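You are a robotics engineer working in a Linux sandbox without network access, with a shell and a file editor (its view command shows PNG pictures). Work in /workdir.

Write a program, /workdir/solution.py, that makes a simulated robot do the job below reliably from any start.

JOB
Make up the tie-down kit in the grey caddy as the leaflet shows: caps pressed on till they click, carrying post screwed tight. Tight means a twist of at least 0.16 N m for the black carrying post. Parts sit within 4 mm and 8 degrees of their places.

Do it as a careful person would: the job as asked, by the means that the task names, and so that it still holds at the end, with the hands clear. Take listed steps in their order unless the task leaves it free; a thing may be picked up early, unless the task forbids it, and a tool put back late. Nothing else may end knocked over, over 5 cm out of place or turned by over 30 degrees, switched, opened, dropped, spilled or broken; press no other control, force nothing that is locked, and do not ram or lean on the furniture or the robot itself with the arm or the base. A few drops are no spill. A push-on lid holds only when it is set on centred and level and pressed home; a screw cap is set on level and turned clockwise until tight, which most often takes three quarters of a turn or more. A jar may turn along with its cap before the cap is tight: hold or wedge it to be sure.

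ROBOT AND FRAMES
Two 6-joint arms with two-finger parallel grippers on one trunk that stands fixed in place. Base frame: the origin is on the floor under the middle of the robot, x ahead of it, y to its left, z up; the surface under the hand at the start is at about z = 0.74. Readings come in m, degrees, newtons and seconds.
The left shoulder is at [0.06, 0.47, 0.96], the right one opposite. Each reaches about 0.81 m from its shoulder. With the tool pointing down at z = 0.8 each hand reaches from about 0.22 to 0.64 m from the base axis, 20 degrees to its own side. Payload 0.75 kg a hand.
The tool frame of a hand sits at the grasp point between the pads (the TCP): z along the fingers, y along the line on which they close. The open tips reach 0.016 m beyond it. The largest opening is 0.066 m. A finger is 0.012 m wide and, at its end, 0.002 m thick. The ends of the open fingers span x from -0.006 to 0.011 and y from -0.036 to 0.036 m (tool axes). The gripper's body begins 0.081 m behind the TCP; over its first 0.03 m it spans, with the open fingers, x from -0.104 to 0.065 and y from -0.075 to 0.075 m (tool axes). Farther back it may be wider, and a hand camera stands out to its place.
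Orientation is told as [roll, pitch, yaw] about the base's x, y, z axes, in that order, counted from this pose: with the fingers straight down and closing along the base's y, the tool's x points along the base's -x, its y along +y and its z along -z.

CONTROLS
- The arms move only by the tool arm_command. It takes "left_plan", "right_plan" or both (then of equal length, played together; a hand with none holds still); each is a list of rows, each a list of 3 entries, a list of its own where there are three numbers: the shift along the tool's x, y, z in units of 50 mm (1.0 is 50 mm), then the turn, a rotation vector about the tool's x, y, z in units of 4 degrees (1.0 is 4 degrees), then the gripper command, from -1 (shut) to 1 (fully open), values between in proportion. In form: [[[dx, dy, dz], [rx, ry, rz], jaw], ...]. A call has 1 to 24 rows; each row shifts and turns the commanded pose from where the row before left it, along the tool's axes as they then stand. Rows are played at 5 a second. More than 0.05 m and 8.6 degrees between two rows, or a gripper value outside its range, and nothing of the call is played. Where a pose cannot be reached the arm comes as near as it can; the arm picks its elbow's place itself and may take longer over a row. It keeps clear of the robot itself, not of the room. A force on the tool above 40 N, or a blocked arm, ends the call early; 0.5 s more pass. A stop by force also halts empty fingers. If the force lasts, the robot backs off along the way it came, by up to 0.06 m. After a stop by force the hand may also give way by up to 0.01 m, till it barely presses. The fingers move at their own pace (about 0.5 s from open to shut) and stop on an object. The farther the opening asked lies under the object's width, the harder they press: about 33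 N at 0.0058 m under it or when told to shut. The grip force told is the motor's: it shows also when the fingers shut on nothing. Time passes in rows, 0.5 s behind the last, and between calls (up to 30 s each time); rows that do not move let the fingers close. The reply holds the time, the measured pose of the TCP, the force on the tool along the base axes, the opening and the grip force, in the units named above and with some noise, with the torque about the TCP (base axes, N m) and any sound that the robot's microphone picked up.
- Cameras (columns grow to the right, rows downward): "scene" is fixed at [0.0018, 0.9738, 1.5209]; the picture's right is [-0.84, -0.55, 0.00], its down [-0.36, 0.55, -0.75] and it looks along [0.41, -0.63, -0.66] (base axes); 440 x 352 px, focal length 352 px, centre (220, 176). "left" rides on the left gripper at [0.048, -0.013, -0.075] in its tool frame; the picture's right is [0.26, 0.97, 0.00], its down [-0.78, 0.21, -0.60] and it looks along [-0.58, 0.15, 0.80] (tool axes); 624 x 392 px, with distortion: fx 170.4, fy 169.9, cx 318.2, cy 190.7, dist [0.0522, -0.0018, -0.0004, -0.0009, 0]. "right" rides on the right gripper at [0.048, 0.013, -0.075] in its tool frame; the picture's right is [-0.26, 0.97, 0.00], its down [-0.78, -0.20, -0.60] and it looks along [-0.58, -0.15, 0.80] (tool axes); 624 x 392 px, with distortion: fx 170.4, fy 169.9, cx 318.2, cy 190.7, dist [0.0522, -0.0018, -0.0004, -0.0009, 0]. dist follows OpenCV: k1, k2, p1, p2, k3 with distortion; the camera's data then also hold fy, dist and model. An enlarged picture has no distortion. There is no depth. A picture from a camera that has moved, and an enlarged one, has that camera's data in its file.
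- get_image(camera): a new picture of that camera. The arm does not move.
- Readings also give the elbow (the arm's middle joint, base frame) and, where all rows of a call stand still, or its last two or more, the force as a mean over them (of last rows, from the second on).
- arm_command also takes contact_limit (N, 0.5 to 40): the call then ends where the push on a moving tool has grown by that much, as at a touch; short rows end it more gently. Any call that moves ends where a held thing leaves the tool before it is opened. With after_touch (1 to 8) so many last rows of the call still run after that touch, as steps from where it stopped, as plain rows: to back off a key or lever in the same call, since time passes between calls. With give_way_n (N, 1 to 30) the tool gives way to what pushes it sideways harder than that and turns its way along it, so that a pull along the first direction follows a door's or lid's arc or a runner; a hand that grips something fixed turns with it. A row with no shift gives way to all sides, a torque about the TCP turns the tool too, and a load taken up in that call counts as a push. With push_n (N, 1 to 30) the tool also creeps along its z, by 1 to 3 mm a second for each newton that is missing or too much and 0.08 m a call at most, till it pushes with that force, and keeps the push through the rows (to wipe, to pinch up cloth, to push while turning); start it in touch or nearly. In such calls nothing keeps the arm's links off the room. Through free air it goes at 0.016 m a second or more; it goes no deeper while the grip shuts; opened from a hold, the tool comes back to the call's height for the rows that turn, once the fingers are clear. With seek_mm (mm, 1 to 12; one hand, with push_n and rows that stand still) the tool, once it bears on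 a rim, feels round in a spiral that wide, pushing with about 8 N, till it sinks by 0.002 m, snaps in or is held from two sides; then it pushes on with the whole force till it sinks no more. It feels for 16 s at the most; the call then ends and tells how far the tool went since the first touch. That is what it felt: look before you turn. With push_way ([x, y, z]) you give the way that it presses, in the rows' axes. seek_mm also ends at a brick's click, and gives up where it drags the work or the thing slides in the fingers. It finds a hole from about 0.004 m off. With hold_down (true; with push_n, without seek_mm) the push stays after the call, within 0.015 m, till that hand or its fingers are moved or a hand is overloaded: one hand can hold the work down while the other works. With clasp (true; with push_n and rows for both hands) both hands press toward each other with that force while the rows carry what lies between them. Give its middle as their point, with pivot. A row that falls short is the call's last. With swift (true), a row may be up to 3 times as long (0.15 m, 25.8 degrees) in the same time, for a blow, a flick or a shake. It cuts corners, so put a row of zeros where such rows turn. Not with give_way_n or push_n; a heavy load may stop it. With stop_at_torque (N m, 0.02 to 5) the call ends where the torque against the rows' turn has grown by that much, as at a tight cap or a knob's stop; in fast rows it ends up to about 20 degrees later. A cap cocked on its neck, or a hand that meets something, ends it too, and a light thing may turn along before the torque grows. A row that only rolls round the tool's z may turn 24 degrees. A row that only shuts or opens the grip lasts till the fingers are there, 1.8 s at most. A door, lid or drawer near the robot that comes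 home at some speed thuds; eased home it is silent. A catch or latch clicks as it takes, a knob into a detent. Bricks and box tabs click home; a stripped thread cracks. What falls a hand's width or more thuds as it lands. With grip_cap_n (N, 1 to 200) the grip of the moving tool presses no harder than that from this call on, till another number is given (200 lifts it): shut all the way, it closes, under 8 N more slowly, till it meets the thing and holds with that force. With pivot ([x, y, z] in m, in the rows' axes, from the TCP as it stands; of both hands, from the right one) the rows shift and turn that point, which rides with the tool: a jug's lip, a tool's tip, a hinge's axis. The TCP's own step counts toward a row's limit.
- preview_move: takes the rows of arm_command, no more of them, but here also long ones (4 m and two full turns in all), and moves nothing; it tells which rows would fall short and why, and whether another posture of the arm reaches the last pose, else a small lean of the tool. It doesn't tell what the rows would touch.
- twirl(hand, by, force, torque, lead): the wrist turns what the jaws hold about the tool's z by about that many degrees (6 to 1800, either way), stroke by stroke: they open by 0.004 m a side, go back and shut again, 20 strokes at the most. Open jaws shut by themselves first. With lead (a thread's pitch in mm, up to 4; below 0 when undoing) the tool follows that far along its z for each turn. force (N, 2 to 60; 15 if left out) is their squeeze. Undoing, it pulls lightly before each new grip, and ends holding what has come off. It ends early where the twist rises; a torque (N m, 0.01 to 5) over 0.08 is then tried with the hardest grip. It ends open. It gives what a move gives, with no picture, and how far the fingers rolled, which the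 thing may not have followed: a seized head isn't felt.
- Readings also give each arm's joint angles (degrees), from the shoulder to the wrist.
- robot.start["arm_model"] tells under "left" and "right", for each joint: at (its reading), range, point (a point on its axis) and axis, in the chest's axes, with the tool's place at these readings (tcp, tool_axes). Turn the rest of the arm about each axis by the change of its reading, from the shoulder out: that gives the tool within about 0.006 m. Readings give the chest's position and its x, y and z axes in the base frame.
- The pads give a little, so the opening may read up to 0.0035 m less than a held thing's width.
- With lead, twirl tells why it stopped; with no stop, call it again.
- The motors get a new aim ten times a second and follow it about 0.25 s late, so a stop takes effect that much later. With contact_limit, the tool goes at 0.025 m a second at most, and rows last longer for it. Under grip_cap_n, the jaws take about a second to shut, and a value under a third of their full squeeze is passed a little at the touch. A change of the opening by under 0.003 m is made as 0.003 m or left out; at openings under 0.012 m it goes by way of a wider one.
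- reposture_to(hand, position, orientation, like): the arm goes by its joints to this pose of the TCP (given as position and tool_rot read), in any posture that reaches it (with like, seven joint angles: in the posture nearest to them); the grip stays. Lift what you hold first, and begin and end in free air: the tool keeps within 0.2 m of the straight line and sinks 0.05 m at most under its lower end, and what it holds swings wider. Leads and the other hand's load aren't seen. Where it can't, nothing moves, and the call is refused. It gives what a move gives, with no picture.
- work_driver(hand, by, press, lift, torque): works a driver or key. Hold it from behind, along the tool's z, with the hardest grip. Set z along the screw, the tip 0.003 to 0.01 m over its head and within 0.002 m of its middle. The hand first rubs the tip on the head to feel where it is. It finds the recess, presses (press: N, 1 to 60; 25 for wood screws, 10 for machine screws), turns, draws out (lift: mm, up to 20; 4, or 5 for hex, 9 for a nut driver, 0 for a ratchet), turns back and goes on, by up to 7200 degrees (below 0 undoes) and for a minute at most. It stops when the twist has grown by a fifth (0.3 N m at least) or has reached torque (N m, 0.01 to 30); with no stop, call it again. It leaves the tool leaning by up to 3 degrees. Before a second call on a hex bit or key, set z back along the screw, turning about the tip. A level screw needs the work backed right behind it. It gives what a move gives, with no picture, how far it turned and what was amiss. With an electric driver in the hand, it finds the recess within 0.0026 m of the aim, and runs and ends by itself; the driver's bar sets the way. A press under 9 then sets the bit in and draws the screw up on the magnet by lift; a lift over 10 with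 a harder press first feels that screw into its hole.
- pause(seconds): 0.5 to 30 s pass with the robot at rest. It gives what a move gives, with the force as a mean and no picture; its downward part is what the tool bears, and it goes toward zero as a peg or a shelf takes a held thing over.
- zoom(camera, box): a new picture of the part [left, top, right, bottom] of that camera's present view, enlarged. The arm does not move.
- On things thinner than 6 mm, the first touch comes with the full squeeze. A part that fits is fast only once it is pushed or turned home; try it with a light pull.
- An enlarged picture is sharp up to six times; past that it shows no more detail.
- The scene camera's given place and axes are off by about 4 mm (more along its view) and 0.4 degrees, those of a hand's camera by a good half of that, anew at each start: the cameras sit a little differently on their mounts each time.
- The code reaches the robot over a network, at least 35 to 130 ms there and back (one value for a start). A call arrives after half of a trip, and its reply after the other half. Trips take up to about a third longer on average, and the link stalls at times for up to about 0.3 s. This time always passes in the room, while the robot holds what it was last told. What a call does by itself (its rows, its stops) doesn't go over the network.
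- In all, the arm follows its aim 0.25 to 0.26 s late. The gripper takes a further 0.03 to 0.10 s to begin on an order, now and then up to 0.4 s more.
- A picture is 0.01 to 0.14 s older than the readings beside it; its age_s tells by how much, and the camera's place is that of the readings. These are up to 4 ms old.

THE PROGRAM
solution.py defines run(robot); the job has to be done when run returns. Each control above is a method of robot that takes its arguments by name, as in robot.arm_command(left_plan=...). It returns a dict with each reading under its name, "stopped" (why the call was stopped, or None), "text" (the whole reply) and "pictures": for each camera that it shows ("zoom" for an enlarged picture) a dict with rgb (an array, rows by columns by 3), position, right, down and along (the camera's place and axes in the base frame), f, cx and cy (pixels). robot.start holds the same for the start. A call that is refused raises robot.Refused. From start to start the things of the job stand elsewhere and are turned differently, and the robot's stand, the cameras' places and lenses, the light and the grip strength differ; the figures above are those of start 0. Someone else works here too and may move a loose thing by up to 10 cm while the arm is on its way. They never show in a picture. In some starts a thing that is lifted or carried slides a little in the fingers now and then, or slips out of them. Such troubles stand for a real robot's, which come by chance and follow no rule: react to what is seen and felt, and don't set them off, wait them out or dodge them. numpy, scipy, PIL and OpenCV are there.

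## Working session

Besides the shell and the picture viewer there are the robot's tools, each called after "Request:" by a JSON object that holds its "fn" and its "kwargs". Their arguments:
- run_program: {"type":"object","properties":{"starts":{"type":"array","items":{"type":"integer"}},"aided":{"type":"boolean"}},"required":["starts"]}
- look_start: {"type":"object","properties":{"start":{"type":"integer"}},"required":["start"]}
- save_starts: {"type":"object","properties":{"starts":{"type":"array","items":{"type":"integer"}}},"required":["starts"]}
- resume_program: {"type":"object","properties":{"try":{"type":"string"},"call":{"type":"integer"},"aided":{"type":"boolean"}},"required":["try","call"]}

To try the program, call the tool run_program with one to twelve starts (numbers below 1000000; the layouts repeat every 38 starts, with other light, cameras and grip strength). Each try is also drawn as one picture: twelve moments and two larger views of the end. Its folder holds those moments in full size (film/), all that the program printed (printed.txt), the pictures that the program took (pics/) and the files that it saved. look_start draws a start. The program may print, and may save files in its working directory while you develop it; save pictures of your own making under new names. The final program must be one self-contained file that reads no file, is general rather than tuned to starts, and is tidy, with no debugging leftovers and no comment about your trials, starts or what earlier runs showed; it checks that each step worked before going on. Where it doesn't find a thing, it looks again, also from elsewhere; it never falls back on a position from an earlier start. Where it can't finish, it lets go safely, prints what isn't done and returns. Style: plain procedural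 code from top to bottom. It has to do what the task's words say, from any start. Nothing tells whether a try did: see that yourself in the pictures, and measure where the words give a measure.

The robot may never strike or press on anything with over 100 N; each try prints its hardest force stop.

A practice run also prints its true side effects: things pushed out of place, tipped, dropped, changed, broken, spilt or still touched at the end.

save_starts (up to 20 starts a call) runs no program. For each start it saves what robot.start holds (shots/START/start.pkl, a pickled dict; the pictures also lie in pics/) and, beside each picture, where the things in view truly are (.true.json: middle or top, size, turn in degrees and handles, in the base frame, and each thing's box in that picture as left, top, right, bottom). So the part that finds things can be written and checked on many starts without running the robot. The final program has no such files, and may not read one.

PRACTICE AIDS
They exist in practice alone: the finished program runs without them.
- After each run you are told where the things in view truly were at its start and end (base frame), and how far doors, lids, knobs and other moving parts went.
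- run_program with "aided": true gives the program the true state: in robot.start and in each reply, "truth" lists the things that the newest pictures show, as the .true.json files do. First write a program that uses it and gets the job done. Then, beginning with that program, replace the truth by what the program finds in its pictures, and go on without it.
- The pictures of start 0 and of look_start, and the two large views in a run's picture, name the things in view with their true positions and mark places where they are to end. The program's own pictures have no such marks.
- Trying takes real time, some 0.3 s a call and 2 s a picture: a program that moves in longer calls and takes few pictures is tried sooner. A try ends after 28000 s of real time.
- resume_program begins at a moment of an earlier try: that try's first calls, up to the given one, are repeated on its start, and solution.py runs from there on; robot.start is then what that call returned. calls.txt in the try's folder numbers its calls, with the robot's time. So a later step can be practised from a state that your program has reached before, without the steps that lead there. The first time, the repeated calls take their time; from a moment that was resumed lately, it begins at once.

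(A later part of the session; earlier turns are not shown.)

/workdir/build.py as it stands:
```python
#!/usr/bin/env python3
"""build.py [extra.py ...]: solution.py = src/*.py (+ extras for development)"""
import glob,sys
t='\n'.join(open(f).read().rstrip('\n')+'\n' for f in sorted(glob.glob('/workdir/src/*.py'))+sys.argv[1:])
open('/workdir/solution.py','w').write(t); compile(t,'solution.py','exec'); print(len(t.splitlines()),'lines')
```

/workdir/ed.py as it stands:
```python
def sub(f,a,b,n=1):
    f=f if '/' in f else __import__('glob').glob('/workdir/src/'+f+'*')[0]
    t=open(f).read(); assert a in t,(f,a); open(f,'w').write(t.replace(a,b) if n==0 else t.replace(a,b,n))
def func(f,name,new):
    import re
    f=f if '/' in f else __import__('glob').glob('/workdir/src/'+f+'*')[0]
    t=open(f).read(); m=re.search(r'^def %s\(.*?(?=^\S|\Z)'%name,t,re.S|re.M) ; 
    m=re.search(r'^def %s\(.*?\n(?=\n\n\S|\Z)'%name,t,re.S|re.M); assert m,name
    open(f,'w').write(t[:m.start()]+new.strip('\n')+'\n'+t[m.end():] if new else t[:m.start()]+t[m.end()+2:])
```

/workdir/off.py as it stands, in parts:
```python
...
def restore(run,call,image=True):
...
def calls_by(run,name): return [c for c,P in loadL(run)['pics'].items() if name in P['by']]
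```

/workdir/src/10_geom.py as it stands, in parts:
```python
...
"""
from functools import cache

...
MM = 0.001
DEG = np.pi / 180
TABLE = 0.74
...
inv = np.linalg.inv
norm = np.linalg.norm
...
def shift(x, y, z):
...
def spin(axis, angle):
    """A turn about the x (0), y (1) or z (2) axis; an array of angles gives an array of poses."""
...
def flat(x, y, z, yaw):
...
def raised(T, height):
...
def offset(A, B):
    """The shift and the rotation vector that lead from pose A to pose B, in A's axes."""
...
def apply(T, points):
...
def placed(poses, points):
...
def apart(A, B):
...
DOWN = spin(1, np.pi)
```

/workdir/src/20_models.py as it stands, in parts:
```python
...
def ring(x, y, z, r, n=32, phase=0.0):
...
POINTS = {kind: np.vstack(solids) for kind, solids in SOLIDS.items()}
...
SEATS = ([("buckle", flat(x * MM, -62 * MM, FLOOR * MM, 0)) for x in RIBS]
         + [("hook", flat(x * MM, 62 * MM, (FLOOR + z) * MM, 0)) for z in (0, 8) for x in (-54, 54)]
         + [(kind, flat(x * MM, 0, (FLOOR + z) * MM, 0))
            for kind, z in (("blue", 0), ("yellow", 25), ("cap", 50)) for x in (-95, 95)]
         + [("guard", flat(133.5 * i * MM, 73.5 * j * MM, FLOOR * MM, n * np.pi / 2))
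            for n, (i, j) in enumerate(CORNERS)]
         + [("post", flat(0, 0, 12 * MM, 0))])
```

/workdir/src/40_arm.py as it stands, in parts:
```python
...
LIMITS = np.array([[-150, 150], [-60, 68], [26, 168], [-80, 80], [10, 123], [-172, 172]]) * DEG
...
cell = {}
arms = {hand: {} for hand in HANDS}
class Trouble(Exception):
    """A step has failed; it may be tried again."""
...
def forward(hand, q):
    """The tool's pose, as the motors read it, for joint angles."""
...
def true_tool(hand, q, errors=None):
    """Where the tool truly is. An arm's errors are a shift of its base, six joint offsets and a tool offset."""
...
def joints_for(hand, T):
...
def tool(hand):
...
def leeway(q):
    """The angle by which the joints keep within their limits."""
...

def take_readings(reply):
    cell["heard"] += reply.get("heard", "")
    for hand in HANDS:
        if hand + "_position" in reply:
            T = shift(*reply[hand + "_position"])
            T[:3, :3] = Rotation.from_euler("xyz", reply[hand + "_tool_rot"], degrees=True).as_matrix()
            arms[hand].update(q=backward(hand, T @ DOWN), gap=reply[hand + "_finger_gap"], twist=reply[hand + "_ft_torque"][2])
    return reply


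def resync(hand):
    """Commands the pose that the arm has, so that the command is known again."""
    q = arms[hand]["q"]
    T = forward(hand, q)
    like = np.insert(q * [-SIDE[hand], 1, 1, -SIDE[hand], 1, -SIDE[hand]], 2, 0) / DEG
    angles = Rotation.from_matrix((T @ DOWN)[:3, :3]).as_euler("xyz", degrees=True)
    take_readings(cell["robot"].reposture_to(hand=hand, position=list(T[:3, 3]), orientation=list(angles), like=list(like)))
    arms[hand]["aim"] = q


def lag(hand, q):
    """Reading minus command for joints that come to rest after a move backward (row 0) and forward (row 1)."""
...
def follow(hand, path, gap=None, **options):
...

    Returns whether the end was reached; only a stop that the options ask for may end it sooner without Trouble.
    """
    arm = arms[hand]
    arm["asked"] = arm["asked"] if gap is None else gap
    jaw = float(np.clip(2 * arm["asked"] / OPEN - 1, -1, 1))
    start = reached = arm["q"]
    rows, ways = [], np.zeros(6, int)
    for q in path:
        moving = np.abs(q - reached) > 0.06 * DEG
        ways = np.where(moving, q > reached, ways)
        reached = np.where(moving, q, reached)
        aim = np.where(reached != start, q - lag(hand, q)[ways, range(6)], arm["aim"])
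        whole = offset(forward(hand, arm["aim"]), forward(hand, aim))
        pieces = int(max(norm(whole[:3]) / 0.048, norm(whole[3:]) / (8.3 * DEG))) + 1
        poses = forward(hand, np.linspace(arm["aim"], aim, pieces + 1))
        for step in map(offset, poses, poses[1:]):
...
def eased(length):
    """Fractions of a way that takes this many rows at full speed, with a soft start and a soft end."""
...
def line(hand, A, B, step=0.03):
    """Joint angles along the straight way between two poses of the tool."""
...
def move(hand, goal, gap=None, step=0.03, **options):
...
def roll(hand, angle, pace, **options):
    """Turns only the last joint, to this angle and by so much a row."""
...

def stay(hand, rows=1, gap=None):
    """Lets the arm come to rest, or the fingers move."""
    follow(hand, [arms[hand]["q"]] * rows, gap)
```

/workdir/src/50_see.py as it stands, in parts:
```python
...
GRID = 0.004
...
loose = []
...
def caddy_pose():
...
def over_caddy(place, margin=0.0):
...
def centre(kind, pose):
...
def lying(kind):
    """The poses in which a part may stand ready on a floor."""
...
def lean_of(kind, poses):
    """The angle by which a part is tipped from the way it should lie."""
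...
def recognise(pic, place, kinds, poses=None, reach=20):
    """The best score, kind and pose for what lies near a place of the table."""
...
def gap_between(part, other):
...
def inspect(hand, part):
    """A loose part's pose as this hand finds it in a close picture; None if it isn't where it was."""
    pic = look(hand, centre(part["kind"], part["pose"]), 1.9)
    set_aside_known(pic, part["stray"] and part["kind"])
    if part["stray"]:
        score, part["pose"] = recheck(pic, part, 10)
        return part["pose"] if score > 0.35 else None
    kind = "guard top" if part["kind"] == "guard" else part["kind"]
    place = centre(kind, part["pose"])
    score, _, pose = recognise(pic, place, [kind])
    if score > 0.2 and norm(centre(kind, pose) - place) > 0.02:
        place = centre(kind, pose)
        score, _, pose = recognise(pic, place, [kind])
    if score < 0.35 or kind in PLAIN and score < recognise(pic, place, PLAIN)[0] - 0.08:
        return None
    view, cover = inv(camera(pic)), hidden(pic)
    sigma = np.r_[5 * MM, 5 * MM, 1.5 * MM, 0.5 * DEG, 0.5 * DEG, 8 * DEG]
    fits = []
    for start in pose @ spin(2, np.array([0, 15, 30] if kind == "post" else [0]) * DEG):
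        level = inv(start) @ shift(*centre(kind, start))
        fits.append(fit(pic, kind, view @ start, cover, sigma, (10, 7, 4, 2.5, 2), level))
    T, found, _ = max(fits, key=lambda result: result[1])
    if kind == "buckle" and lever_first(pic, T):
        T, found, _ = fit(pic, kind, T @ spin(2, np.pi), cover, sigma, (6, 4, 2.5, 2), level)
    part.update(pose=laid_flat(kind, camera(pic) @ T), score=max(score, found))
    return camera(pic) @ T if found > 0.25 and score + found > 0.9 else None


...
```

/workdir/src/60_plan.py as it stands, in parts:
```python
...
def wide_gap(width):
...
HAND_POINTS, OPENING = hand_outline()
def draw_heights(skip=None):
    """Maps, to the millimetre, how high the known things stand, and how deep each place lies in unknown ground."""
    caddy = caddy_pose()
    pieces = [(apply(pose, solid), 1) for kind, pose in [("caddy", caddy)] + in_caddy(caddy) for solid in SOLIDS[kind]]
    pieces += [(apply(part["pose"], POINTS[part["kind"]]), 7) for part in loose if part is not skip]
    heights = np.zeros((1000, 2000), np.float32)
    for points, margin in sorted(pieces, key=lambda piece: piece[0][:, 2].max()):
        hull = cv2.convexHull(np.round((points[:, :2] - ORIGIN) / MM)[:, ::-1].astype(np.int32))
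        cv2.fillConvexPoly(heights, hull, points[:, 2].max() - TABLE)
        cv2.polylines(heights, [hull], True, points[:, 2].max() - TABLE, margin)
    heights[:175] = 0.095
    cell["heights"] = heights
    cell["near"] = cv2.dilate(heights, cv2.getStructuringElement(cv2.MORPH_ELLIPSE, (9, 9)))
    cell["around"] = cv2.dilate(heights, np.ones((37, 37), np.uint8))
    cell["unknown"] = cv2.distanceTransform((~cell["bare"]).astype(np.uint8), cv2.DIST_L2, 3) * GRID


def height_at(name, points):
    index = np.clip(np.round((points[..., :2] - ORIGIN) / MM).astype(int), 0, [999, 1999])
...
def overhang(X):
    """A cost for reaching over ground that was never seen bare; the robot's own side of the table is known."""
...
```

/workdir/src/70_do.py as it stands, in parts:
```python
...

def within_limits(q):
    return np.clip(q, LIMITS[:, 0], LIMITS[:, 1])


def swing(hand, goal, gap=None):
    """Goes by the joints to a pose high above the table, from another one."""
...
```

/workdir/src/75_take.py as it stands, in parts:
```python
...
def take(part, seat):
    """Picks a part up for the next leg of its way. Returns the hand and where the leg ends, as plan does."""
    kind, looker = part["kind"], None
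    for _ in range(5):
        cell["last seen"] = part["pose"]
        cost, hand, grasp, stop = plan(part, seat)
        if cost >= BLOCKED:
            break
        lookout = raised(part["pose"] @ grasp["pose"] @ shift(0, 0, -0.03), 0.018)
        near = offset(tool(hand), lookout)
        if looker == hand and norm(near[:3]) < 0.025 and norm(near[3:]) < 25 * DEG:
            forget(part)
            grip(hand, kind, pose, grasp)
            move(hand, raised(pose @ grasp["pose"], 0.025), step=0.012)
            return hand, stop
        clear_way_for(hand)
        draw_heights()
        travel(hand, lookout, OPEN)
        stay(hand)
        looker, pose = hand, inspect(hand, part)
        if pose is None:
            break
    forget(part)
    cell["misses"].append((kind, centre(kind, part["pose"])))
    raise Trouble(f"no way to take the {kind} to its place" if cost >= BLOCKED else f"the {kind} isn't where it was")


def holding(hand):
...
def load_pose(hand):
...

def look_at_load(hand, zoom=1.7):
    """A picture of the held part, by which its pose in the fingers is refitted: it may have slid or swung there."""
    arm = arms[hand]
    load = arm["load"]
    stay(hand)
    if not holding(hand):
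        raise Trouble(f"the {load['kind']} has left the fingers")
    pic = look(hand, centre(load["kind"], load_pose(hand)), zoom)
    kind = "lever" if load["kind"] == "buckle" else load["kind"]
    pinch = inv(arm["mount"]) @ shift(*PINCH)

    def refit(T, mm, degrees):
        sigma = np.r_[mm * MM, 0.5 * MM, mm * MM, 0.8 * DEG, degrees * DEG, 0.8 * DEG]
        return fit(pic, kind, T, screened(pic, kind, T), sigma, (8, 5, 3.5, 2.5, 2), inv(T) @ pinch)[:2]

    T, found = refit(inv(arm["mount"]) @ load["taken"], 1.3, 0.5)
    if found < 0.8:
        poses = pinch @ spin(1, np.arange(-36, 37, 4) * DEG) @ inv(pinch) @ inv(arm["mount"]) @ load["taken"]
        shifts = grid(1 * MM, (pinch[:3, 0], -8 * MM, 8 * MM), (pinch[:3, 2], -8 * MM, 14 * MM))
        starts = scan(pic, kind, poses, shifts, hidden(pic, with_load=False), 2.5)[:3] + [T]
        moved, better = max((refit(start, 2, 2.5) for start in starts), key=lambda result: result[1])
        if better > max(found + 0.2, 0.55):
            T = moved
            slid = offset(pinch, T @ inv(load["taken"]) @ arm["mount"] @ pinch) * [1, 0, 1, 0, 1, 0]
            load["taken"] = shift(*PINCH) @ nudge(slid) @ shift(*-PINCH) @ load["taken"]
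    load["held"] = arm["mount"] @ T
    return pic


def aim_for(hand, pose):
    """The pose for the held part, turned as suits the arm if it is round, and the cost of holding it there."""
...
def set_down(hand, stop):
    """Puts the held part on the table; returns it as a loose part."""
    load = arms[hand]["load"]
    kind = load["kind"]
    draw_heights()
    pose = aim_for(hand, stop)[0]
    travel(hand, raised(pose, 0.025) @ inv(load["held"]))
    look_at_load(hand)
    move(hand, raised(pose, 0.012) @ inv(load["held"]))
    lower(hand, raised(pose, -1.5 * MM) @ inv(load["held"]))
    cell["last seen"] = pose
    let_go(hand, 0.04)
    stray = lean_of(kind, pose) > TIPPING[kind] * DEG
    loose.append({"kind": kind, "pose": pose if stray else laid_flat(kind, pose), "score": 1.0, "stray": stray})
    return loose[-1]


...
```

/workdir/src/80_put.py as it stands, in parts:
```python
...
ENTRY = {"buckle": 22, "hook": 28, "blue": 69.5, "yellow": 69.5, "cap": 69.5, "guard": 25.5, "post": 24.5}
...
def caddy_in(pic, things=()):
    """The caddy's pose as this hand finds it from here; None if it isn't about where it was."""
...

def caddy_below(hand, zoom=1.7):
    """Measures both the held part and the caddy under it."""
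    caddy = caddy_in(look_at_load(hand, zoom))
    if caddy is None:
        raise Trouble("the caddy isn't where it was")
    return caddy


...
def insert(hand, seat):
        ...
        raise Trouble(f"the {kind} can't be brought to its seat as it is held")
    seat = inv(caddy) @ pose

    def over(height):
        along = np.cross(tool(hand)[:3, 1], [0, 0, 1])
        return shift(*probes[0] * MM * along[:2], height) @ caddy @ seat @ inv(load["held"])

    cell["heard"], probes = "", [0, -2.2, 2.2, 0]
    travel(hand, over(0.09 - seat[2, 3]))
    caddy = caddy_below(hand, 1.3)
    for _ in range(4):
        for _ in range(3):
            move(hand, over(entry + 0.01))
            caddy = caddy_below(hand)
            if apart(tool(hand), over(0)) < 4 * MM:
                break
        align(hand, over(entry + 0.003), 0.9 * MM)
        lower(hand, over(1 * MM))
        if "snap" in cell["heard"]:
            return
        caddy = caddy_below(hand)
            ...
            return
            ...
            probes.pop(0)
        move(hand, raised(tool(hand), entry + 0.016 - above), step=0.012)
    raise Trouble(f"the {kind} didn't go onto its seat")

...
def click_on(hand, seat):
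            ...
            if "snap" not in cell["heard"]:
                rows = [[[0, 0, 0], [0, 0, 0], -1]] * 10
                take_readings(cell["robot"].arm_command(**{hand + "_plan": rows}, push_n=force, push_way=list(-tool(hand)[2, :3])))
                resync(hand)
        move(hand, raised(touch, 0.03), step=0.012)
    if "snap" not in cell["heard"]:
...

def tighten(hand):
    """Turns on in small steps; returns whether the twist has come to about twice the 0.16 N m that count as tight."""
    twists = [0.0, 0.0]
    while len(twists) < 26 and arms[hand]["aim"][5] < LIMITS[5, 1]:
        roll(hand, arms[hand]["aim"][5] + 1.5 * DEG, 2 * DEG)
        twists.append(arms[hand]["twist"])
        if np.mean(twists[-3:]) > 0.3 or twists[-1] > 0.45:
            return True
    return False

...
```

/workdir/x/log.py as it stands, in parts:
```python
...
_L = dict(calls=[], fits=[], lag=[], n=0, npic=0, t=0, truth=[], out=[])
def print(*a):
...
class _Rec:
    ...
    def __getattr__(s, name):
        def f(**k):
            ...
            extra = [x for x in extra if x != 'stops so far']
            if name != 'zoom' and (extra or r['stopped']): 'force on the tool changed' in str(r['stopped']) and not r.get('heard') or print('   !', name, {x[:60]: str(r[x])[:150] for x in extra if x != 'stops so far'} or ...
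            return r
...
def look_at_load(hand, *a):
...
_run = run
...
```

```bash
cd /workdir; cp -r src src_bak2; cat > /tmp/e1.py <<'E'
from ed import *
sub('50','''    kind = "guard top" if part["kind"] == "guard" else part["kind"]
    place = centre(kind, part["pose"])
    score, _, pose = recognise(pic, place, [kind])
    if score > 0.2 and norm(centre(kind, pose) - place) > 0.02:
        place = centre(kind, pose)
        score, _, pose = recognise(pic, place, [kind])
''','''    kind = "guard top" if part["kind"] == "guard" else part["kind"]
    place = centre(kind, part["pose"])
    score, _, pose = recognise(pic, place, [kind], lying(part["kind"]))
    if score > 0.2 and norm(centre(kind, pose) - place) > 0.02:
        place = centre(kind, pose)
        score, _, pose = recognise(pic, place, [kind], lying(part["kind"]))
''')
sub('40','''    take_readings(cell["robot"].reposture_to(hand=hand, position=list(T[:3, 3]), orientation=list(angles), like=list(like)))
    arms[hand]["aim"] = q
''','''    arms[hand]["aim"] = q
    with suppress(cell["robot"].Refused):
        take_readings(cell["robot"].reposture_to(hand=hand, position=list(T[:3, 3]), orientation=list(angles), like=list(like)))
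''')
sub('10','from functools','from contextlib import suppress\nfrom functools')
sub('70','''def within_limits(q):
    return np.clip(q, LIMITS[:, 0], LIMITS[:, 1])


''','')
sub('40','''def take_readings''','''def within_limits(q):
    return np.clip(q, LIMITS[:, 0] - 1 * DEG, LIMITS[:, 1] + 1 * DEG)


def take_readings''')
sub('40','    for q in path:','    for q in within_limits(np.array(path)):')
func('70','travel','''
def routes(hand, start, goal):
    """Ways between two poses of the tool: by the joints, or turning about one axis either way round; also bent aside."""
    t = np.linspace(0, 1, 41)[:, None]
    a, b = (within_limits(joints_for(hand, T)) for T in (start, goal))
    ways = [true_tool(hand, a + (b - a) * t)]
    turn = Rotation.from_matrix(goal[:3, :3] @ start[:3, :3].T).as_rotvec()
    for whole in (turn, turn * (1 - 2 * np.pi / (norm(turn) + 1e-9))):
        ways.append(start + (goal - start) * t[..., None])
        ways[-1][:, :3, :3] = Rotation.from_rotvec(whole * t).as_matrix() @ start[:3, :3]
    for aside in np.vstack([np.zeros(3), ring(0, 0, 0, 70, 8), ring(0, 0, 0, 140, 8)]):
        for way in ways:
            poses = way.copy()
            poses[:, :3, 3] += aside * np.sin(np.pi * t)
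            yield poses


def travel(hand, goal, gap=None):
    """Takes the hand to a pose, over all that stands in the way. A load is carried slowly, level and low."""
    arm, start = arms[hand], tool(hand)
    load, points = arm["load"], HAND_POINTS + OPENING * max(arm["gap"], gap or 0)
    if load:
        points = np.vstack([points, apply(load["held"], POINTS[load["kind"]][::len(POINTS[load["kind"]]) // 40 + 1])])
    margin, step, slope = (0.014, 0.022, 1.0) if load else (0.03, 0.035, 0.6)
    best = (np.inf,)
    for poses in routes(hand, start, goal):
        X = placed(poses, points)
        lift = (TABLE + height_at("around", X) + margin - X[..., 2]).max(1)
        needed = poses[:, 2, 3] + (lift if load else np.maximum(lift, 0))
        needed[[0, -1]] = np.maximum(needed, poses[:, 2, 3])[[0, -1]]
        way = np.cumsum(np.r_[0, norm(np.diff(X[..., :2], axis=0), axis=2).mean(1)])
        poses[:, 2, 3] = (needed - slope * np.clip(np.abs(way - way[:, None]) - 0.01, 0, None)).max(1)
        wanted = joints_for(hand, poses)
        q = within_limits(wanted)
        X = placed(true_tool(hand, q), points)
        rows = np.maximum(norm(np.diff(poses[:, :3, 3], axis=0), axis=1) / step, np.abs(np.diff(q, axis=0)).max(1) / (7.5 * DEG))
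        risk = 1 + 8 * overhang(X)
        if load:
            carried = poses @ load["held"]
            risk += ((X[..., 2].min(1) - TABLE) / 0.03 + 1.5 * over_caddy(carried[:, :3, 3], 0.02)
                     + lean_of(load["kind"], carried) / (20 * DEG))
        cost = (rows @ risk[1:] + 500 * (X[..., 2] - TABLE < height_at("around", X) + margin / 2).any(1).sum()
                + 300 * np.abs(q - wanted).max() + 1000 * (rows.max() > 4))
        if cost < best[0]:
            best = cost, poses, q, np.cumsum(np.r_[0, rows + 1e-6])
    _, poses, q, run = best
    across = list(np.stack([np.interp(eased(run[-1]) * run[-1], run, angles) for angles in q.T], 1))
    up, down = (line(hand, A, B, step) if norm(A - B) > 2 * MM else [] for A, B in ((start, poses[0]), (poses[-1], goal)))
    arm["parked"] = False
    follow(hand, up + across + down, gap)
''')
sub('60','''    cell["around"] = cv2.dilate(heights, np.ones((37, 37), np.uint8))
    cell["unknown"] = cv2.distanceTransform((~cell["bare"]).astype(np.uint8), cv2.DIST_L2, 3) * GRID
''','''    cell["unknown"] = cv2.distanceTransform((~cell["bare"]).astype(np.uint8), cv2.DIST_L2, 3) * GRID
    unseen = np.kron(cell["unknown"] > 0.01, np.ones((4, 4), np.float32))
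    cell["around"] = cv2.dilate(np.maximum(heights, 0.05 * unseen), np.ones((37, 37), np.uint8))
''')
sub('75','move(hand, raised(pose @ grasp["pose"], 0.025), step=0.012)','move(hand, raised(pose @ grasp["pose"], 0.016), step=0.01)')
sub('75','''    travel(hand, raised(pose, 0.025) @ inv(load["held"]))
    look_at_load(hand)
    move(hand, raised(pose, 0.012) @ inv(load["held"]))
''','''    travel(hand, raised(pose, 0.016) @ inv(load["held"]))
    look_at_load(hand)
    if leeway(joints_for(hand, pose @ inv(load["held"]))) < -2 * DEG:
        raise Trouble(f"the {kind} has swung in the fingers")
    move(hand, raised(pose, 0.012) @ inv(load["held"]))
''')
sub('80','''    travel(hand, over(0.09 - seat[2, 3]))
    caddy = caddy_below(hand, 1.3)
    for _ in range(4):
        for _ in range(3):
            move(hand, over(entry + 0.01))
            caddy = caddy_below(hand)
            if apart(tool(hand), over(0)) < 4 * MM:
                break
''','''    travel(hand, over(entry + 0.014))
    for _ in range(4):
        for _ in range(4):
            caddy = caddy_below(hand)
            if apart(tool(hand), over(0)) < 4 * MM:
                break
            move(hand, over(entry + 0.012))
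''')
sub('80','''        move(hand, raised(tool(hand), entry + 0.016 - above), step=0.012)
''','''        move(hand, raised(tool(hand), entry + 0.012 - above), step=0.01)
''')
sub('80','''def caddy_below(hand, zoom=1.7):
    """Measures both the held part and the caddy under it."""
    caddy = caddy_in(look_at_load(hand, zoom))
''','''def caddy_below(hand):
    """Measures both the held part and the caddy under it."""
    caddy = caddy_in(look_at_load(hand))
''')
sub('75','def look_at_load(hand, zoom=1.7):','def look_at_load(hand):')
sub('75','load_pose(hand)), zoom)','load_pose(hand)), 1.7)')
sub('80','''                rows = [[[0, 0, 0], [0, 0, 0], -1]] * 10
                take_readings(cell["robot"].arm_command(**{hand + "_plan": rows}, push_n=force, push_way=list(-tool(hand)[2, :3])))
                resync(hand)
''','''                press(hand, force, 10, push_way=list(-tool(hand)[2, :3]))
                resync(hand)
''')
sub('40','''def stay(''','''def press(hand, force, rows, pace=0.0, **options):
    """Pushes with the shut hand while it rolls clockwise by so much a row. Returns whether nothing stopped it."""
    plan = [[[0, 0, 0], [0, 0, pace / (4 * DEG)], -1]] * rows
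    return not take_readings(cell["robot"].arm_command(**{hand + "_plan": plan}, push_n=force, **options))["stopped"]


def stay(''')
E
python3 /tmp/e1.py
cat > x/t2.py <<'E'
def keepout():
    R = cell['robot']; hand = 'left'
    for y in (0.0, 0.2, 0.47):
        for z in (0.76, 0.82, 0.9):
            res = []
            for yaw, tilt in ((0, 0), (90, 0), (180, 0), (0, -25), (90, -25)):
                A = forward(hand, arms[hand]['aim'])
                P = [shift(x, y, z) @ spin(1, -tilt * DEG) @ spin(2, yaw * DEG) @ DOWN for x in np.arange(0.34, 0.11, -0.01)]
                rows = []
                for B in P:
                    d = offset(A, B); rows.append([list(d[:3] / .05), list(d[3:] / (4 * DEG)), 1]); A = B
                try: t = R.preview_move(left_plan=rows)['text']
                except Exception as e: t = str(e)
                print('keep', y, z, yaw, tilt, t[:300].replace('\n', ' / '))
def screw_on(hand):
    arm = arms[hand]
    for stroke in range(1, 12):
        free = True
        while arm["q"][5] < 130 * DEG and free:
            pace = (4 if stroke < 5 else 2) * DEG
            free = press(hand, 8, min(24, int((140 * DEG - arm["q"][5]) / pace)), pace, stop_at_torque=0.15)
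            print('stroke', stroke, free, arm['q'][5] / DEG, arm['twist'], _L['last'][hand + '_force'], _L['last'][hand + '_position'])
        if not free:
            for i in range(24):
                press(hand, 8, 1, 1.5 * DEG)
                print('step', round(arm['q'][5] / DEG, 1), arm['twist'], _L['last'][hand + '_force'], round(arm['gap'] / MM, 1), cell['heard'])
                if arm['twist'] > 0.9 or 'crack' in cell['heard']: break
            resync(hand)
            return
        resync(hand)
        place = tool(hand)
        stay(hand, 2, wide_gap(arm["load"]["width"]))
        roll(hand, -165 * DEG, 8 * DEG)
        move(hand, shift(*place[:3, 3] - tool(hand)[:3, 3]) @ tool(hand))
        stay(hand, 3, 0.0)
def trial(robot):
    SEATS[:] = [SEATS[i] for i in (14, 18)]
    global missing, survey
    full = {'buckle': 4, 'hook': 4, 'blue': 2, 'yellow': 2, 'cap': 2, 'guard': 3, 'post': 0}
    _m = missing
    missing = lambda kind: _m(kind) + full[kind]
    _run(robot)
    print('caddy', cell['state'][30:] / [MM, MM, DEG])
    keepout()
E
python3 build.py x/log.py x/t2.py; cat > t11.py <<'E'
exec(open('off.py').read())
run='019_start15'
cs=calls_by(run,'insert')
cell['robot']=None
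def follow(hand,path,gap=None):
    P=true_tool(hand,np.array(path)); L=P@arms[hand]['load']['held'] if arms[hand]['load'] else P
    print(len(path),'rows; z',((L[:,2,3]-TABLE)/MM).round().astype(int).tolist(),'lean',(np.arccos(L[:,2,2].clip(-1,1)).max()/DEG).round())
for c in calls_by(run,'inspect')[::4]:
    P=restore(run,c,False); h=P['hand']; part=P['part']; kind=part['kind']
    loose[:]=[p for p in loose if gap_between(p,part)>0.01]
    seat=[s for k,s in SEATS if k==kind][0]
    cost,hh,g,stop=plan(part,seat)
    if stop is not None or hh!=h or cost>50: continue
    arms[h].update(q=joints_for(h,raised(part['pose']@g['pose'],.016)),gap=g['width'],load=dict(kind=kind,held=inv(g['pose']),width=g['width']))
    pose=aim_for(h,caddy_pose()@seat)[0]; t=time.time()
    print(kind,end=' '); travel(h,raised(pose,ENTRY[kind]*MM-seat[2,3]+.014)@g['pose']); print(round(time.time()-t,2))
E
python3 t11.py
```

```text
2002 lines
buckle 30 rows; z [15, 14, 14, 14, 20, 31, 39, 39, 40, 40, 40, 40, 40, 40, 40, 40, 40, 40, 40, 40, 40, 40, 39, 39, 39, 39, 39, 39, 37, 36] lean 0.0
0.14
hook 21 rows; z [16, 27, 35, 37, 39, 39, 39, 39, 41, 41, 41, 41, 41, 41, 41, 41, 41, 41, 42, 42, 42] lean 0.0
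0.16
blue 23 rows; z [16, 14, 14, 14, 14, 14, 14, 14, 14, 23, 28, 36, 38, 39, 41, 53, 65, 77, 83, 83, 83, 83, 84] lean 0.0
0.15
guard 43 rows; z [15, 14, 14, 14, 14, 14, 14, 14, 14, 14, 14, 14, 14, 14, 14, 14, 14, 14, 15, 23, 34, 39, 39, 39, 40, 42, 42, 42, 42, 42, 42, 42, 42, 42, 42, 42, 42, 42, 41, 41, 41, 40, 39] lean 0.0
0.15
post 32 rows; z [16, 14, 14, 14, 14, 14, 14, 14, 14, 14, 14, 14, 17, 26, 36, 39, 39, 39, 39, 39, 39, 39, 39, 39, 39, 39, 39, 38, 38, 38, 39, 38] lean 0.0
0.15
```

Request:
{"fn": "run_program", "kwargs": {"starts": [3,14], "aided": true}}

```text
start 3: the program ran to its end; ended at 531 s after 333 calls; force stops 0; side effects: none; picture: runs/020_start3/film.png
truly, at the start (base frame, m): grey strap caddy middle [0.341, 0.273, 0.775], turned -171.0 degrees; black corner guard middle [0.562, 0.616, 0.762], turned -13.0 degrees; blue strap coil middle [0.363, 0.684, 0.752], turned -47.0 degrees; red strap hook middle [0.446, 0.074, 0.744], turned 43.0 degrees; cam buckle middle [0.355, -0.162, 0.747], turned -107.0 degrees; black corner guard middle [0.393, 0.452, 0.762], turned 177.0 degrees; blue strap coil middle [0.556, 0.51, 0.752], turned -95.0 degrees; red strap hook middle [0.239, -0.13, 0.744], turned -58.0 degrees; cam buckle middle [0.336, -0.316, 0.747], turned -73.0 degrees; black corner guard middle [0.256, 0.46, 0.762], turned -35.0 degrees; yellow strap coil middle [0.409, 0.558, 0.752], turned -98.0 degrees; red strap hook middle [0.363, -0.048, 0.744], turned 72.0 degrees; cam buckle middle [0.486, -0.072, 0.747], turned 3.0 degrees; black corner guard middle [0.308, 0.545, 0.762], turned 23.0 degrees; yellow strap coil middle [0.675, 0.49, 0.752], turned 53.0 degrees; red strap hook middle [0.542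, -0.302, 0.744], turned 48.0 degrees
truly, at the end (base frame, m): grey strap caddy middle [0.356, 0.264, 0.775], turned 177.0 degrees; black corner guard middle [0.219, 0.196, 0.77], turned -2.0 degrees; blue strap coil middle [0.363, 0.684, 0.752], turned -47.0 degrees; red strap hook middle [0.446, 0.074, 0.744], turned 43.0 degrees; cam buckle middle [0.355, -0.162, 0.747], turned -107.0 degrees; black corner guard middle [0.393, 0.452, 0.762], turned 177.0 degrees; blue strap coil middle [0.556, 0.51, 0.752], turned -95.0 degrees; red strap hook middle [0.239, -0.13, 0.744], turned -58.0 degrees; cam buckle middle [0.336, -0.316, 0.747], turned -73.0 degrees; black corner guard middle [0.256, 0.46, 0.762], turned -35.0 degrees; yellow strap coil middle [0.409, 0.558, 0.752], turned -98.0 degrees; red strap hook middle [0.363, -0.048, 0.744], turned 72.0 degrees; cam buckle middle [0.486, -0.072, 0.747], turned 3.0 degrees; black corner guard middle [0.246, 0.636, 0.762], turned 94.0 degrees; yellow strap coil middle [0.675, 0.49, 0.752], turned 53.0 degrees; red strap hook middle [0.542, -0.302, 0.744], turned 48.0 degrees
seated 2 real s 412 he robot's body; short by 0.008 m and 0.0 degrees; no clear posture reaches the last pose from here)

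start 14: the program ran to its end; ended at 523 s after 343 calls; force stops 0; side effects: none; picture: runs/020_start14/film.png
truly, at the start (base frame, m): grey strap caddy middle [0.46, 0.304, 0.775], turned 180.0 degrees; black corner guard middle [0.464, 0.589, 0.762], turned 45.0 degrees; blue strap coil middle [0.53, 0.796, 0.752], turned -91.0 degrees; red strap hook middle [0.432, 0.122, 0.744], turned -164.0 degrees; cam buckle middle [0.309, 0.139, 0.747], turned -179.0 degrees; black corner guard middle [0.283, 0.619, 0.762], turned 107.0 degrees; blue strap coil middle [0.493, 0.475, 0.752], turned -46.0 degrees; red strap hook middle [0.463, 0.016, 0.744], turned -79.0 degrees; cam buckle middle [0.412, -0.186, 0.747], turned 173.0 degrees; black corner guard middle [0.421, 0.884, 0.762], turned -119.0 degrees; yellow strap coil middle [0.604, 0.514, 0.752], turned -2.0 degrees; red strap hook middle [0.559, 0.078, 0.744], turned 122.0 degrees; cam buckle middle [0.341, -0.113, 0.747], turned -55.0 degrees; black corner guard middle [0.308, 0.484, 0.762], turned 9.0 degrees; yellow strap coil middle [0.416, 0.711, 0.752], turned 82.0 degrees; red strap hook middle [0.58, -0.138, 0.744], turned 100.0 degrees
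truly, at the end (base frame, m): grey strap caddy middle [0.486, 0.279, 0.775], turned 159.0 degrees; black corner guard middle [0.333, 0.258, 0.77], turned -21.0 degrees; blue strap coil middle [0.53, 0.796, 0.752], turned -91.0 degrees; red strap hook middle [0.432, 0.122, 0.744], turned -164.0 degrees; cam buckle middle [0.309, 0.139, 0.747], turned -179.0 degrees; black corner guard middle [0.283, 0.619, 0.762], turned 107.0 degrees; blue strap coil middle [0.493, 0.475, 0.752], turned -46.0 degrees; red strap hook middle [0.463, 0.016, 0.744], turned -79.0 degrees; cam buckle middle [0.412, -0.186, 0.747], turned 173.0 degrees; black corner guard middle [0.421, 0.884, 0.762], turned -119.0 degrees; yellow strap coil middle [0.604, 0.514, 0.752], turned -2.0 degrees; red strap hook middle [0.559, 0.078, 0.744], turned 122.0 degrees; cam buckle middle [0.341, -0.113, 0.747], turned -55.0 degrees; black corner guard middle [0.308, 0.484, 0.762], turned 9.0 degrees; yellow strap coil middle [0.416, 0.711, 0.752], turned 82.0 degrees; red strap hook middle [0.58, -0.138, 0.744], turned 100.0 degrees
seated 2 real s 423 he robot's body; short by 0.008 m and 0.0 degrees; no clear posture reaches the last pose from here)
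```

```bash
cd /workdir; for r in 020_start3 020_start14; do grep -v "keep\|plan\|survey\|^.*  left \[\|  right \[" runs/$r/out.txt | cut -c1-130 | sed 's/arm_command//' | tail -62 | awk '{$1=""; printf "%s |",$0}'; echo; done; grep keep runs/020_start3/out.txt | head -3 | cut -c1-400
```

```text
 341s stroke 4 True -69.95036257314457 0.1 [-7.2, 3.6, 11.8] [0.3473, 0.2727, 0.856] | 346s stroke 4 True 26.00430191704835 0.08 [-7.3, 4.4, 17.7] [0.3476, 0.2732, 0.8556] | 352s stroke 4 True 121.67712260867968 0.08 [-7.5, 3.8, 11.6] [0.3481, 0.273, 0.8553] | 353s stroke 4 True 137.90102438981455 0.08 [-7.6, 4.2, 8.7] [0.3481, 0.2729, 0.8552] | 374s stroke 5 True -118.08906980129245 0.06 [-3.7, 3.9, 11.3] [0.3511, 0.2694, 0.8551] | 379s stroke 5 True -69.6356793750354 0.08 [-1.1, 2.0, 12.5] [0.3509, 0.2696, 0.8548] | 384s stroke 5 True -21.817334985830005 0.07 [-5.1, 4.1, 11.1] [0.351, 0.2699, 0.8543] | 390s stroke 5 True 26.039148817339047 0.09 [-4.3, 3.7, 12.6] [0.3512, 0.2701, 0.8538] | 395s stroke 5 True 74.00496043648228 0.11 [-3.4, 2.4, 10.7] [0.3513, 0.2701, 0.8536] | 401s stroke 5 True 121.64331741263115 0.06 [-2.8, 3.0, 12.0] [0.3518, 0.2698, 0.8533] | 403s stroke 5 True 140.20085028018258 0.02 [-5.9, 3.8, 11.5] [0.3518, 0.2696, 0.8532] | 427s stroke 6 True -117.80381358572946 0.07 [-2.6, 0.0, 11.7] [0.3569, 0.2657, 0.8529] | 433s ! {'stopped in row 22 (left hand)': 'the torque grew by the amount asked; the commanded pose is now the m | 433s stroke 6 False -76.42196439223434 -0.08 [-1.4, 0.4, 6.9] [0.3565, 0.266, 0.8526] | 434s step -76.3 0.15 [-1.3, -0.1, 5.8] 38.7 | 435s step -74.9 0.33 [-0.9, 1.2, 11.1] 38.7 | 436s step -73.8 0.33 [-2.5, 0.6, 12.5] 38.7 | 436s step -72.3 0.33 [-4.0, 1.9, 6.8] 38.7 | 437s step -70.8 0.34 [-3.1, 1.3, 9.0] 38.7 | 438s step -69.3 0.33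 [-3.7, 2.4, 10.6] 38.7 | 439s step -68.0 0.47 [-4.2, 2.0, 11.0] 38.7 | 440s step -67.8 0.71 [-5.0, 2.3, 8.6] 38.7 | 441s step -66.8 0.83 [-4.0, 2.0, 9.6] 38.7 | 441s step -65.9 0.92 [-3.0, 1.1, 9.5] 38.7 | 448s the caddy isn't where it was | 486s let go: found 0.97 1.0 mm aside, 2.8 mm above, 0.1 degrees | 490s let go: found 0.97 0.5 mm aside, 3.3 mm above, 0.1 degrees | 498s ! {'stopped in row 3 (left hand)': 'the torque grew by the amount asked; the commanded pose is now the me | 498s stroke 1 False -1.6778502872278138 -0.25 [1.6, -0.3, 3.5] [0.3573, 0.2666, 0.8524] | 499s step -1.7 0.1 [-1.1, 1.4, 7.7] 38.4 | 500s step -1.7 0.44 [-1.3, 1.7, 13.3] 38.4 | 501s step -1.6 0.74 [-3.7, 2.8, 8.9] 38.4 | 502s step 0.5 0.63 [-1.5, 0.5, 2.2] 38.4 | 502s step 2.4 0.59 [-1.8, 1.1, 11.8] 38.4 | 503s step 3.4 0.61 [-1.6, 0.0, 11.5] 38.4 | 504s step 4.5 0.72 [-0.3, -0.3, 10.4] 38.4 | 505s step 6.1 0.81 [-0.6, -1.1, 4.2] 38.4 | 506s step 7.0 0.86 [-2.2, -0.3, 8.7] 38.4 | 506s step 8.4 0.89 [-1.7, -0.4, 10.4] 38.4 | 507s step 10.2 0.84 [-0.2, -1.4, 12.7] 38.4 | 508s step 11.4 0.85 [-0.8, -0.1, 6.9] 38.4 | 509s step 14.3 0.75 [-1.5, -2.4, 8.0] 38.7 | 510s step 15.1 0.77 [0.1, -0.9, 8.0] 38.7 | 511s step 16.7 0.75 [-1.6, -1.0, 9.6] 38.4 | 512s step 18.9 0.62 [-3.0, 0.3, 7.2] 38.7 | 512s step 19.8 0.66 [-1.1, -0.9, 9.4] 38.4 | 513s step 21.4 0.68 [-1.7, -0.5, 8.8] 38.4 | 514s step 22.6 0.76 [-2.3, 0.9, 8.8] 38.4 | 515s step 24.0 0.88 [-2.2, -0.3, 8.9] 38.4 | 516s step 24.7 0.92 [-0.7, -1.9, 10.9] 38.4 | 522s let go: found 0.95 0.4 mm aside, 2.7 mm above, 0.0 degrees | 526s caddy [358.2 263. 176.7] | 526s ! preview_move {'every row is in reach': ''} | 526s ! preview_move {'every row is in reach': ''} | 526s ! preview_move {'every row is in reach': ''} | 526s ! preview_move {'every row is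 in reach': ''} | 526s ! preview_move {'every row is in reach': ''} | 526s ! preview_move {'every row is in reach': ''} | 526s ! preview_move {'every row is in reach': ''} | 526s ! preview_move {'every row is in reach': ''} | 526s ! preview_move {'every row is in reach': ''} | 526s ! preview_move {'every row is in reach': ''} |
 425s step -65.7 0.3 [-8.9, 4.2, 6.6] 35.5 | 425s step -64.4 0.33 [-8.0, 2.9, 10.6] 35.5 | 426s step -62.6 0.29 [-10.4, 5.2, 9.3] 35.5 | 427s step -60.8 0.31 [-10.3, 4.5, 7.6] 35.5 | 428s step -60.2 0.45 [-9.6, 3.7, 8.3] 35.5 | 428s step -59.3 0.59 [-7.0, 2.7, 10.0] 35.5 | 429s step -58.0 0.6 [-6.4, 4.0, 9.1] 35.5 | 430s step -55.7 0.51 [-3.6, 1.8, 8.3] 35.4 | 431s step -54.5 0.63 [-8.3, 1.7, 5.9] 35.4 | 432s step -53.7 0.7 [-6.3, 2.6, 9.1] 35.3 | 432s step -52.1 0.73 [-9.0, 3.7, 9.5] 35.3 | 433s step -50.2 0.6 [-9.4, 3.2, 8.2] 35.3 | 434s step -48.1 0.52 [-10.9, 4.0, 10.8] 35.2 | 435s step -47.3 0.62 [-10.7, 3.8, 8.1] 35.0 | 435s step -45.6 0.55 [-7.2, 1.6, 10.8] 35.1 | 436s step -44.5 0.7 [-10.0, 2.3, 7.5] 35.1 | 437s step -43.0 0.58 [-8.1, 3.3, 6.6] 35.1 | 438s step -40.8 0.54 [-8.3, 3.4, 10.1] 35.0 | 438s step -39.3 0.56 [-6.9, 2.8, 6.6] 35.0 | 439s step -37.9 0.52 [-7.0, 3.7, 8.1] 34.9 | 440s step -36.3 0.54 [-8.6, 3.3, 9.2] 34.8 | 445s the caddy isn't where it was | 481s let go: found 0.97 1.1 mm aside, 4.3 mm above, 0.4 degrees | 485s let go: found 0.96 0.5 mm aside, 3.9 mm above, 0.2 degrees | 493s ! {'stopped in row 3 (left hand)': 'the torque grew by the amount asked; the commanded pose is now the me | 493s stroke 1 False -2.2115206224875816 -0.31 [-1.4, 0.7, 1.2] [0.4844, 0.2792, 0.8545] | 494s step -2.2 -0.04 [1.7, -0.7, 6.5] 38.6 | 494s step -2.1 0.31 [-0.4, 0.7, 9.4] 38.6 | 495s step -1.6 0.51 [-0.3, -0.2, 10.5] 38.6 | 496s step -0.3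 0.56 [-0.4, 0.6, 9.0] 38.6 | 497s step 1.0 0.61 [-0.2, -1.1, 3.6] 38.6 | 498s step 2.5 0.59 [-0.3, 0.1, 6.7] 38.3 | 498s step 4.8 0.44 [0.1, -1.0, 12.3] 38.5 | 499s step 6.4 0.51 [1.6, -0.7, 7.9] 38.5 | 500s step 7.2 0.6 [-2.6, -0.5, 4.6] 38.4 | 500s step 8.4 0.66 [-1.7, 0.4, 6.6] 38.4 | 501s step 9.8 0.72 [-2.4, -0.6, 7.9] 38.5 | 502s step 11.1 0.7 [-1.4, 0.0, 12.4] 38.5 | 503s step 12.5 0.72 [0.1, -1.1, 12.4] 38.5 | 504s step 14.2 0.75 [1.2, -0.7, 10.9] 38.3 | 504s step 16.2 0.66 [0.9, -2.5, 6.2] 38.6 | 505s step 17.6 0.62 [0.6, -0.5, 7.3] 38.7 | 506s step 18.8 0.67 [-0.1, -0.1, 8.4] 38.6 | 507s step 20.6 0.58 [-1.1, 0.1, 13.5] 38.4 | 507s step 22.2 0.5 [-1.0, -0.2, 6.9] 38.5 | 508s step 24.2 0.52 [1.2, -1.5, 7.6] 38.5 | 509s step 24.9 0.58 [0.8, -0.1, 8.8] 38.4 | 510s step 26.7 0.56 [1.0, -1.9, 13.5] 38.5 | 510s step 27.6 0.71 [-4.5, -0.7, 4.1] 38.4 | 511s step 28.5 0.81 [0.6, -1.7, 7.5] 38.5 | 516s let go: found 0.93 0.5 mm aside, 3.6 mm above, 0.3 degrees | 520s caddy [484. 279.3 158.6] | 520s ! preview_move {'every row is in reach': ''} | 520s ! preview_move {'every row is in reach': ''} | 520s ! preview_move {'every row is in reach': ''} | 520s ! preview_move {'every row is in reach': ''} | 520s ! preview_move {'every row is in reach': ''} | 520s ! preview_move {'every row is in reach': ''} | 520s ! preview_move {'every row is in reach': ''} | 520s ! preview_move {'every row is in reach': ''} | 520s ! preview_move {'every row is in reach': ''} | 520s ! preview_move {'every row is in reach': ''} |
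#289 526s keep 0.0 0.76 0 0 left hand would fall short: row 12, 13, 14, 15, 16, 17, 18, 19, 20, 21, 22, 23, 24 (row 12: the arm would meet the robot's body; short by 0.007 m and 0.0 degrees; no clear posture reaches the last pose from here)
#290 526s keep 0.0 0.76 90 0 left hand would fall short: row 10, 11, 12, 13, 14, 15, 16, 17, 18, 19, 20, 21, 22, 23, 24 (row 10: the arm would meet the robot's body; short by 0.004 m and 0.0 degrees; no clear posture reaches the last pose from here)
#291 526s keep 0.0 0.76 180 0 left hand would fall short: row 15, 16, 17, 18, 19, 20, 21, 22, 23, 24 (row 15: the arm would meet the robot's body; short by 0.005 m and 0.0 degrees; no clear posture reaches the last pose from here)
```

```bash
cd /workdir; grep keep runs/020_start3/out.txt | sed -E 's/.*keep //; s/left hand would fall short: row [0-9, ]*//; s/; short by.*//; s/the arm would meet the robot.s body/B/' | awk '{printf "%s |",$0}'; echo; grep -E "post:|stroke . True (1[23]|-11|-6)|let go|guard" runs/020_start14/out.txt | cut -c1-120; python3 - <<'E'
exec(open('off.py').read())
print(calls_by('020_start14','on_seat'),calls_by('020_start14','caddy_below'),calls_by('020_start14','inspect'))
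E
```

```text
0.0 0.76 0 0 (row 12: B |0.0 0.76 90 0 (row 10: B |0.0 0.76 180 0 (row 15: B |0.0 0.76 0 -25 (row 17: B |0.0 0.76 90 -25 (row 15: B |0.0 0.82 0 0 (row 17: B |0.0 0.82 90 0 (row 14: B |0.0 0.82 180 0 (row 17: B |0.0 0.82 0 -25 (row 16: B |0.0 0.82 90 -25 (row 15: B |0.0 0.9 0 0 every row is in reach |0.0 0.9 90 0 every row is in reach |0.0 0.9 180 0 every row is in reach |0.0 0.9 0 -25 every row is in reach |0.0 0.9 90 -25 every row is in reach |0.2 0.76 0 0 (row 12: B |0.2 0.76 90 0 (row 10: B |0.2 0.76 180 0 (row 15: B |0.2 0.76 0 -25 (row 17: B |0.2 0.76 90 -25 (row 15: B |0.2 0.82 0 0 (row 16: B |0.2 0.82 90 0 (row 14: B |0.2 0.82 180 0 (row 17: B |0.2 0.82 0 -25 (row 16: B |0.2 0.82 90 -25 (row 15: B |0.2 0.9 0 0 every row is in reach |0.2 0.9 90 0 every row is in reach |0.2 0.9 180 0 every row is in reach |0.2 0.9 0 -25 every row is in reach |0.2 0.9 90 -25 every row is in reach |0.47 0.76 0 0 (row 12: B |0.47 0.76 90 0 (row 10: B |0.47 0.76 180 0 (row 1: joint 6 at its end (1 is at the shoulder) |0.47 0.76 0 -25 (row 17: B |0.47 0.76 90 -25 (row 15: B |0.47 0.82 0 0 (row 14: B |0.47 0.82 90 0 (row 12: B |0.47 0.82 180 0 (row 1: joint 6 at its end (1 is at the shoulder) |0.47 0.82 0 -25 (row 16: B |0.47 0.82 90 -25 (row 15: B |0.47 0.9 0 0 (row 18: B |0.47 0.9 90 0 (row 17: B |0.47 0.9 180 0 (row 1: joint 6 at its end (1 is at the shoulder) |0.47 0.9 0 -25 (row 18: B |0.47 0.9 90 -25 (row 17: B |
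#89 94s survey [457.7 304.7 179.7] blue(496,482|0.75) blue(531,799|0.73) buckle(339,-114|0.84) buckle(479,-143|0.84) buc
#89 94s   plan guard [462.  591.4 762.5]  cost 0.0 left w4 tilt 1 stop None
#93 134s   plan guard [462.5 589.3 762.5]  cost 0.0 left w4 tilt 1 stop None
#106 154s guard: 0.8 mm aside, 1.9 mm above, 1.4 degrees off its seat
#110 159s    let go: found 0.52 0.6 mm aside, -0.9 mm above, 1.6 degrees
#151 234s post: 0.5 mm aside, 7.6 mm above, 0.3 degrees off its seat
#153 242s stroke 1 True 139.12162032648806 0.0 [0.5, -0.2, 10.3] [0.4612, 0.3041, 0.8573]
#160 262s stroke 2 True -69.59814035651628 0.0 [-0.1, -0.2, 7.9] [0.466, 0.301, 0.8562]
#162 272s stroke 2 True 122.6870155507693 0.03 [-8.0, 1.3, 15.3] [0.4646, 0.2994, 0.8544]
#163 274s stroke 2 True 138.40348277177114 0.08 [-4.9, 0.8, 10.1] [0.4643, 0.2997, 0.8544]
#170 294s stroke 3 True -69.1927963787962 -0.02 [-3.9, 2.9, 17.8] [0.4705, 0.297, 0.8528]
#172 305s stroke 3 True 122.69192051651777 0.05 [-8.9, 1.4, 12.8] [0.4677, 0.2941, 0.8505]
#173 307s stroke 3 True 138.66448388466915 0.07 [-4.2, 0.0, 7.6] [0.4674, 0.2947, 0.8503]
#180 328s stroke 4 True -69.53603390472816 0.03 [-4.1, 2.3, 12.8] [0.4757, 0.2927, 0.8491]
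#182 339s stroke 4 True 122.71308258154053 0.09 [-8.7, 2.5, 8.7] [0.4722, 0.2895, 0.8458]
#183 340s stroke 4 True 138.4361015073279 0.08 [-7.7, 2.5, 11.1] [0.4721, 0.29, 0.8455]
#190 361s stroke 5 True -117.81003183665793 0.02 [-3.7, 4.5, 10.6] [0.4788, 0.2879, 0.844]
#191 366s stroke 5 True -69.9330856940052 0.03 [-4.3, 3.7, 9.7] [0.4804, 0.2874, 0.8436]
#195 391s stroke 5 True 122.09047672196574 0.14 [-6.8, 2.0, 10.3] [0.4777, 0.2839, 0.8384]
#196 393s stroke 5 True 137.6560617101598 0.13 [-11.3, 4.7, 10.9] [0.4775, 0.2844, 0.8379]
#203 415s stroke 6 True -117.22807776166144 0.02 [-5.1, 3.4, 9.6] [0.4838, 0.2817, 0.8362]
#259 481s    let go: found 0.97 1.1 mm aside, 4.3 mm above, 0.4 degrees
#262 485s    let go: found 0.96 0.5 mm aside, 3.9 mm above, 0.2 degrees
#297 516s    let go: found 0.93 0.5 mm aside, 3.6 mm above, 0.3 degrees
[110, 233, 259, 262, 297] [102, 106, 144, 151] [93, 115, 134]
```

```bash
cd /workdir; cat > /tmp/e2.py <<'E'
from ed import *
func('80','tighten','''
def tighten(hand):
    """Turns on in small steps; returns whether the twist has come to about twice the 0.16 N m that count as tight."""
    twists = []
    while len(twists) < 20 and max(twists, default=0) < 0.42:
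        press(hand, 8, 1, 1.5 * DEG)
        twists.append(arms[hand]["twist"])
    return twists[-1] >= 0.42 or np.mean(twists[-3:]) > 0.28
''')
func('80','screw_on','''
def screw_on(hand):
    """Turns the post that stands on its stud clockwise till it is tight, pressing down so that the caddy stays."""
    arm, place, tight = arms[hand], tool(hand)[:3, 3], False
    for stroke in range(1, 12):
        while arm["q"][5] < 130 * DEG and not tight:
            free = press(hand, 8, min(24, int((140 - arm["q"][5] / DEG) / 3.5)), 3.5 * DEG, stop_at_torque=0.15)
            tight = (not free or arm["twist"] > 0.2) and tighten(hand)
        resync(hand)
        if tight:
            return
        stay(hand, 2, wide_gap(arm["load"]["width"]))
        roll(hand, -165 * DEG, 8 * DEG)
        move(hand, raised(shift(*place - tool(hand)[:3, 3]), -min(stroke * 1.1, 6) * MM) @ tool(hand))
        stay(hand, 3, 0.0)
        if not holding(hand):
            break
    raise Trouble("the post didn't get tight")
''')
func('40','roll','''
def roll(hand, angle, pace):
    """Turns only the last joint, to this angle and by so much a row."""
    q = arms[hand]["q"]
    follow(hand, [np.r_[q[:5], a] for a in np.linspace(q[5], angle, int(abs(angle - q[5]) / pace) + 2)[1:]])
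''')
sub('20','flat(0, 0, 12 * MM, 0)','flat(0, 0, 14.5 * MM, 0)')
sub('60','heights[:175] = 0.095','heights[:180] = 0.115')
sub('x/log.py',"if name != 'zoom' and (extra","if name not in ('zoom', 'preview_move') and (extra")
E
python3 /tmp/e2.py; python3 build.py x/log.py
```

```text
1955 lines
```

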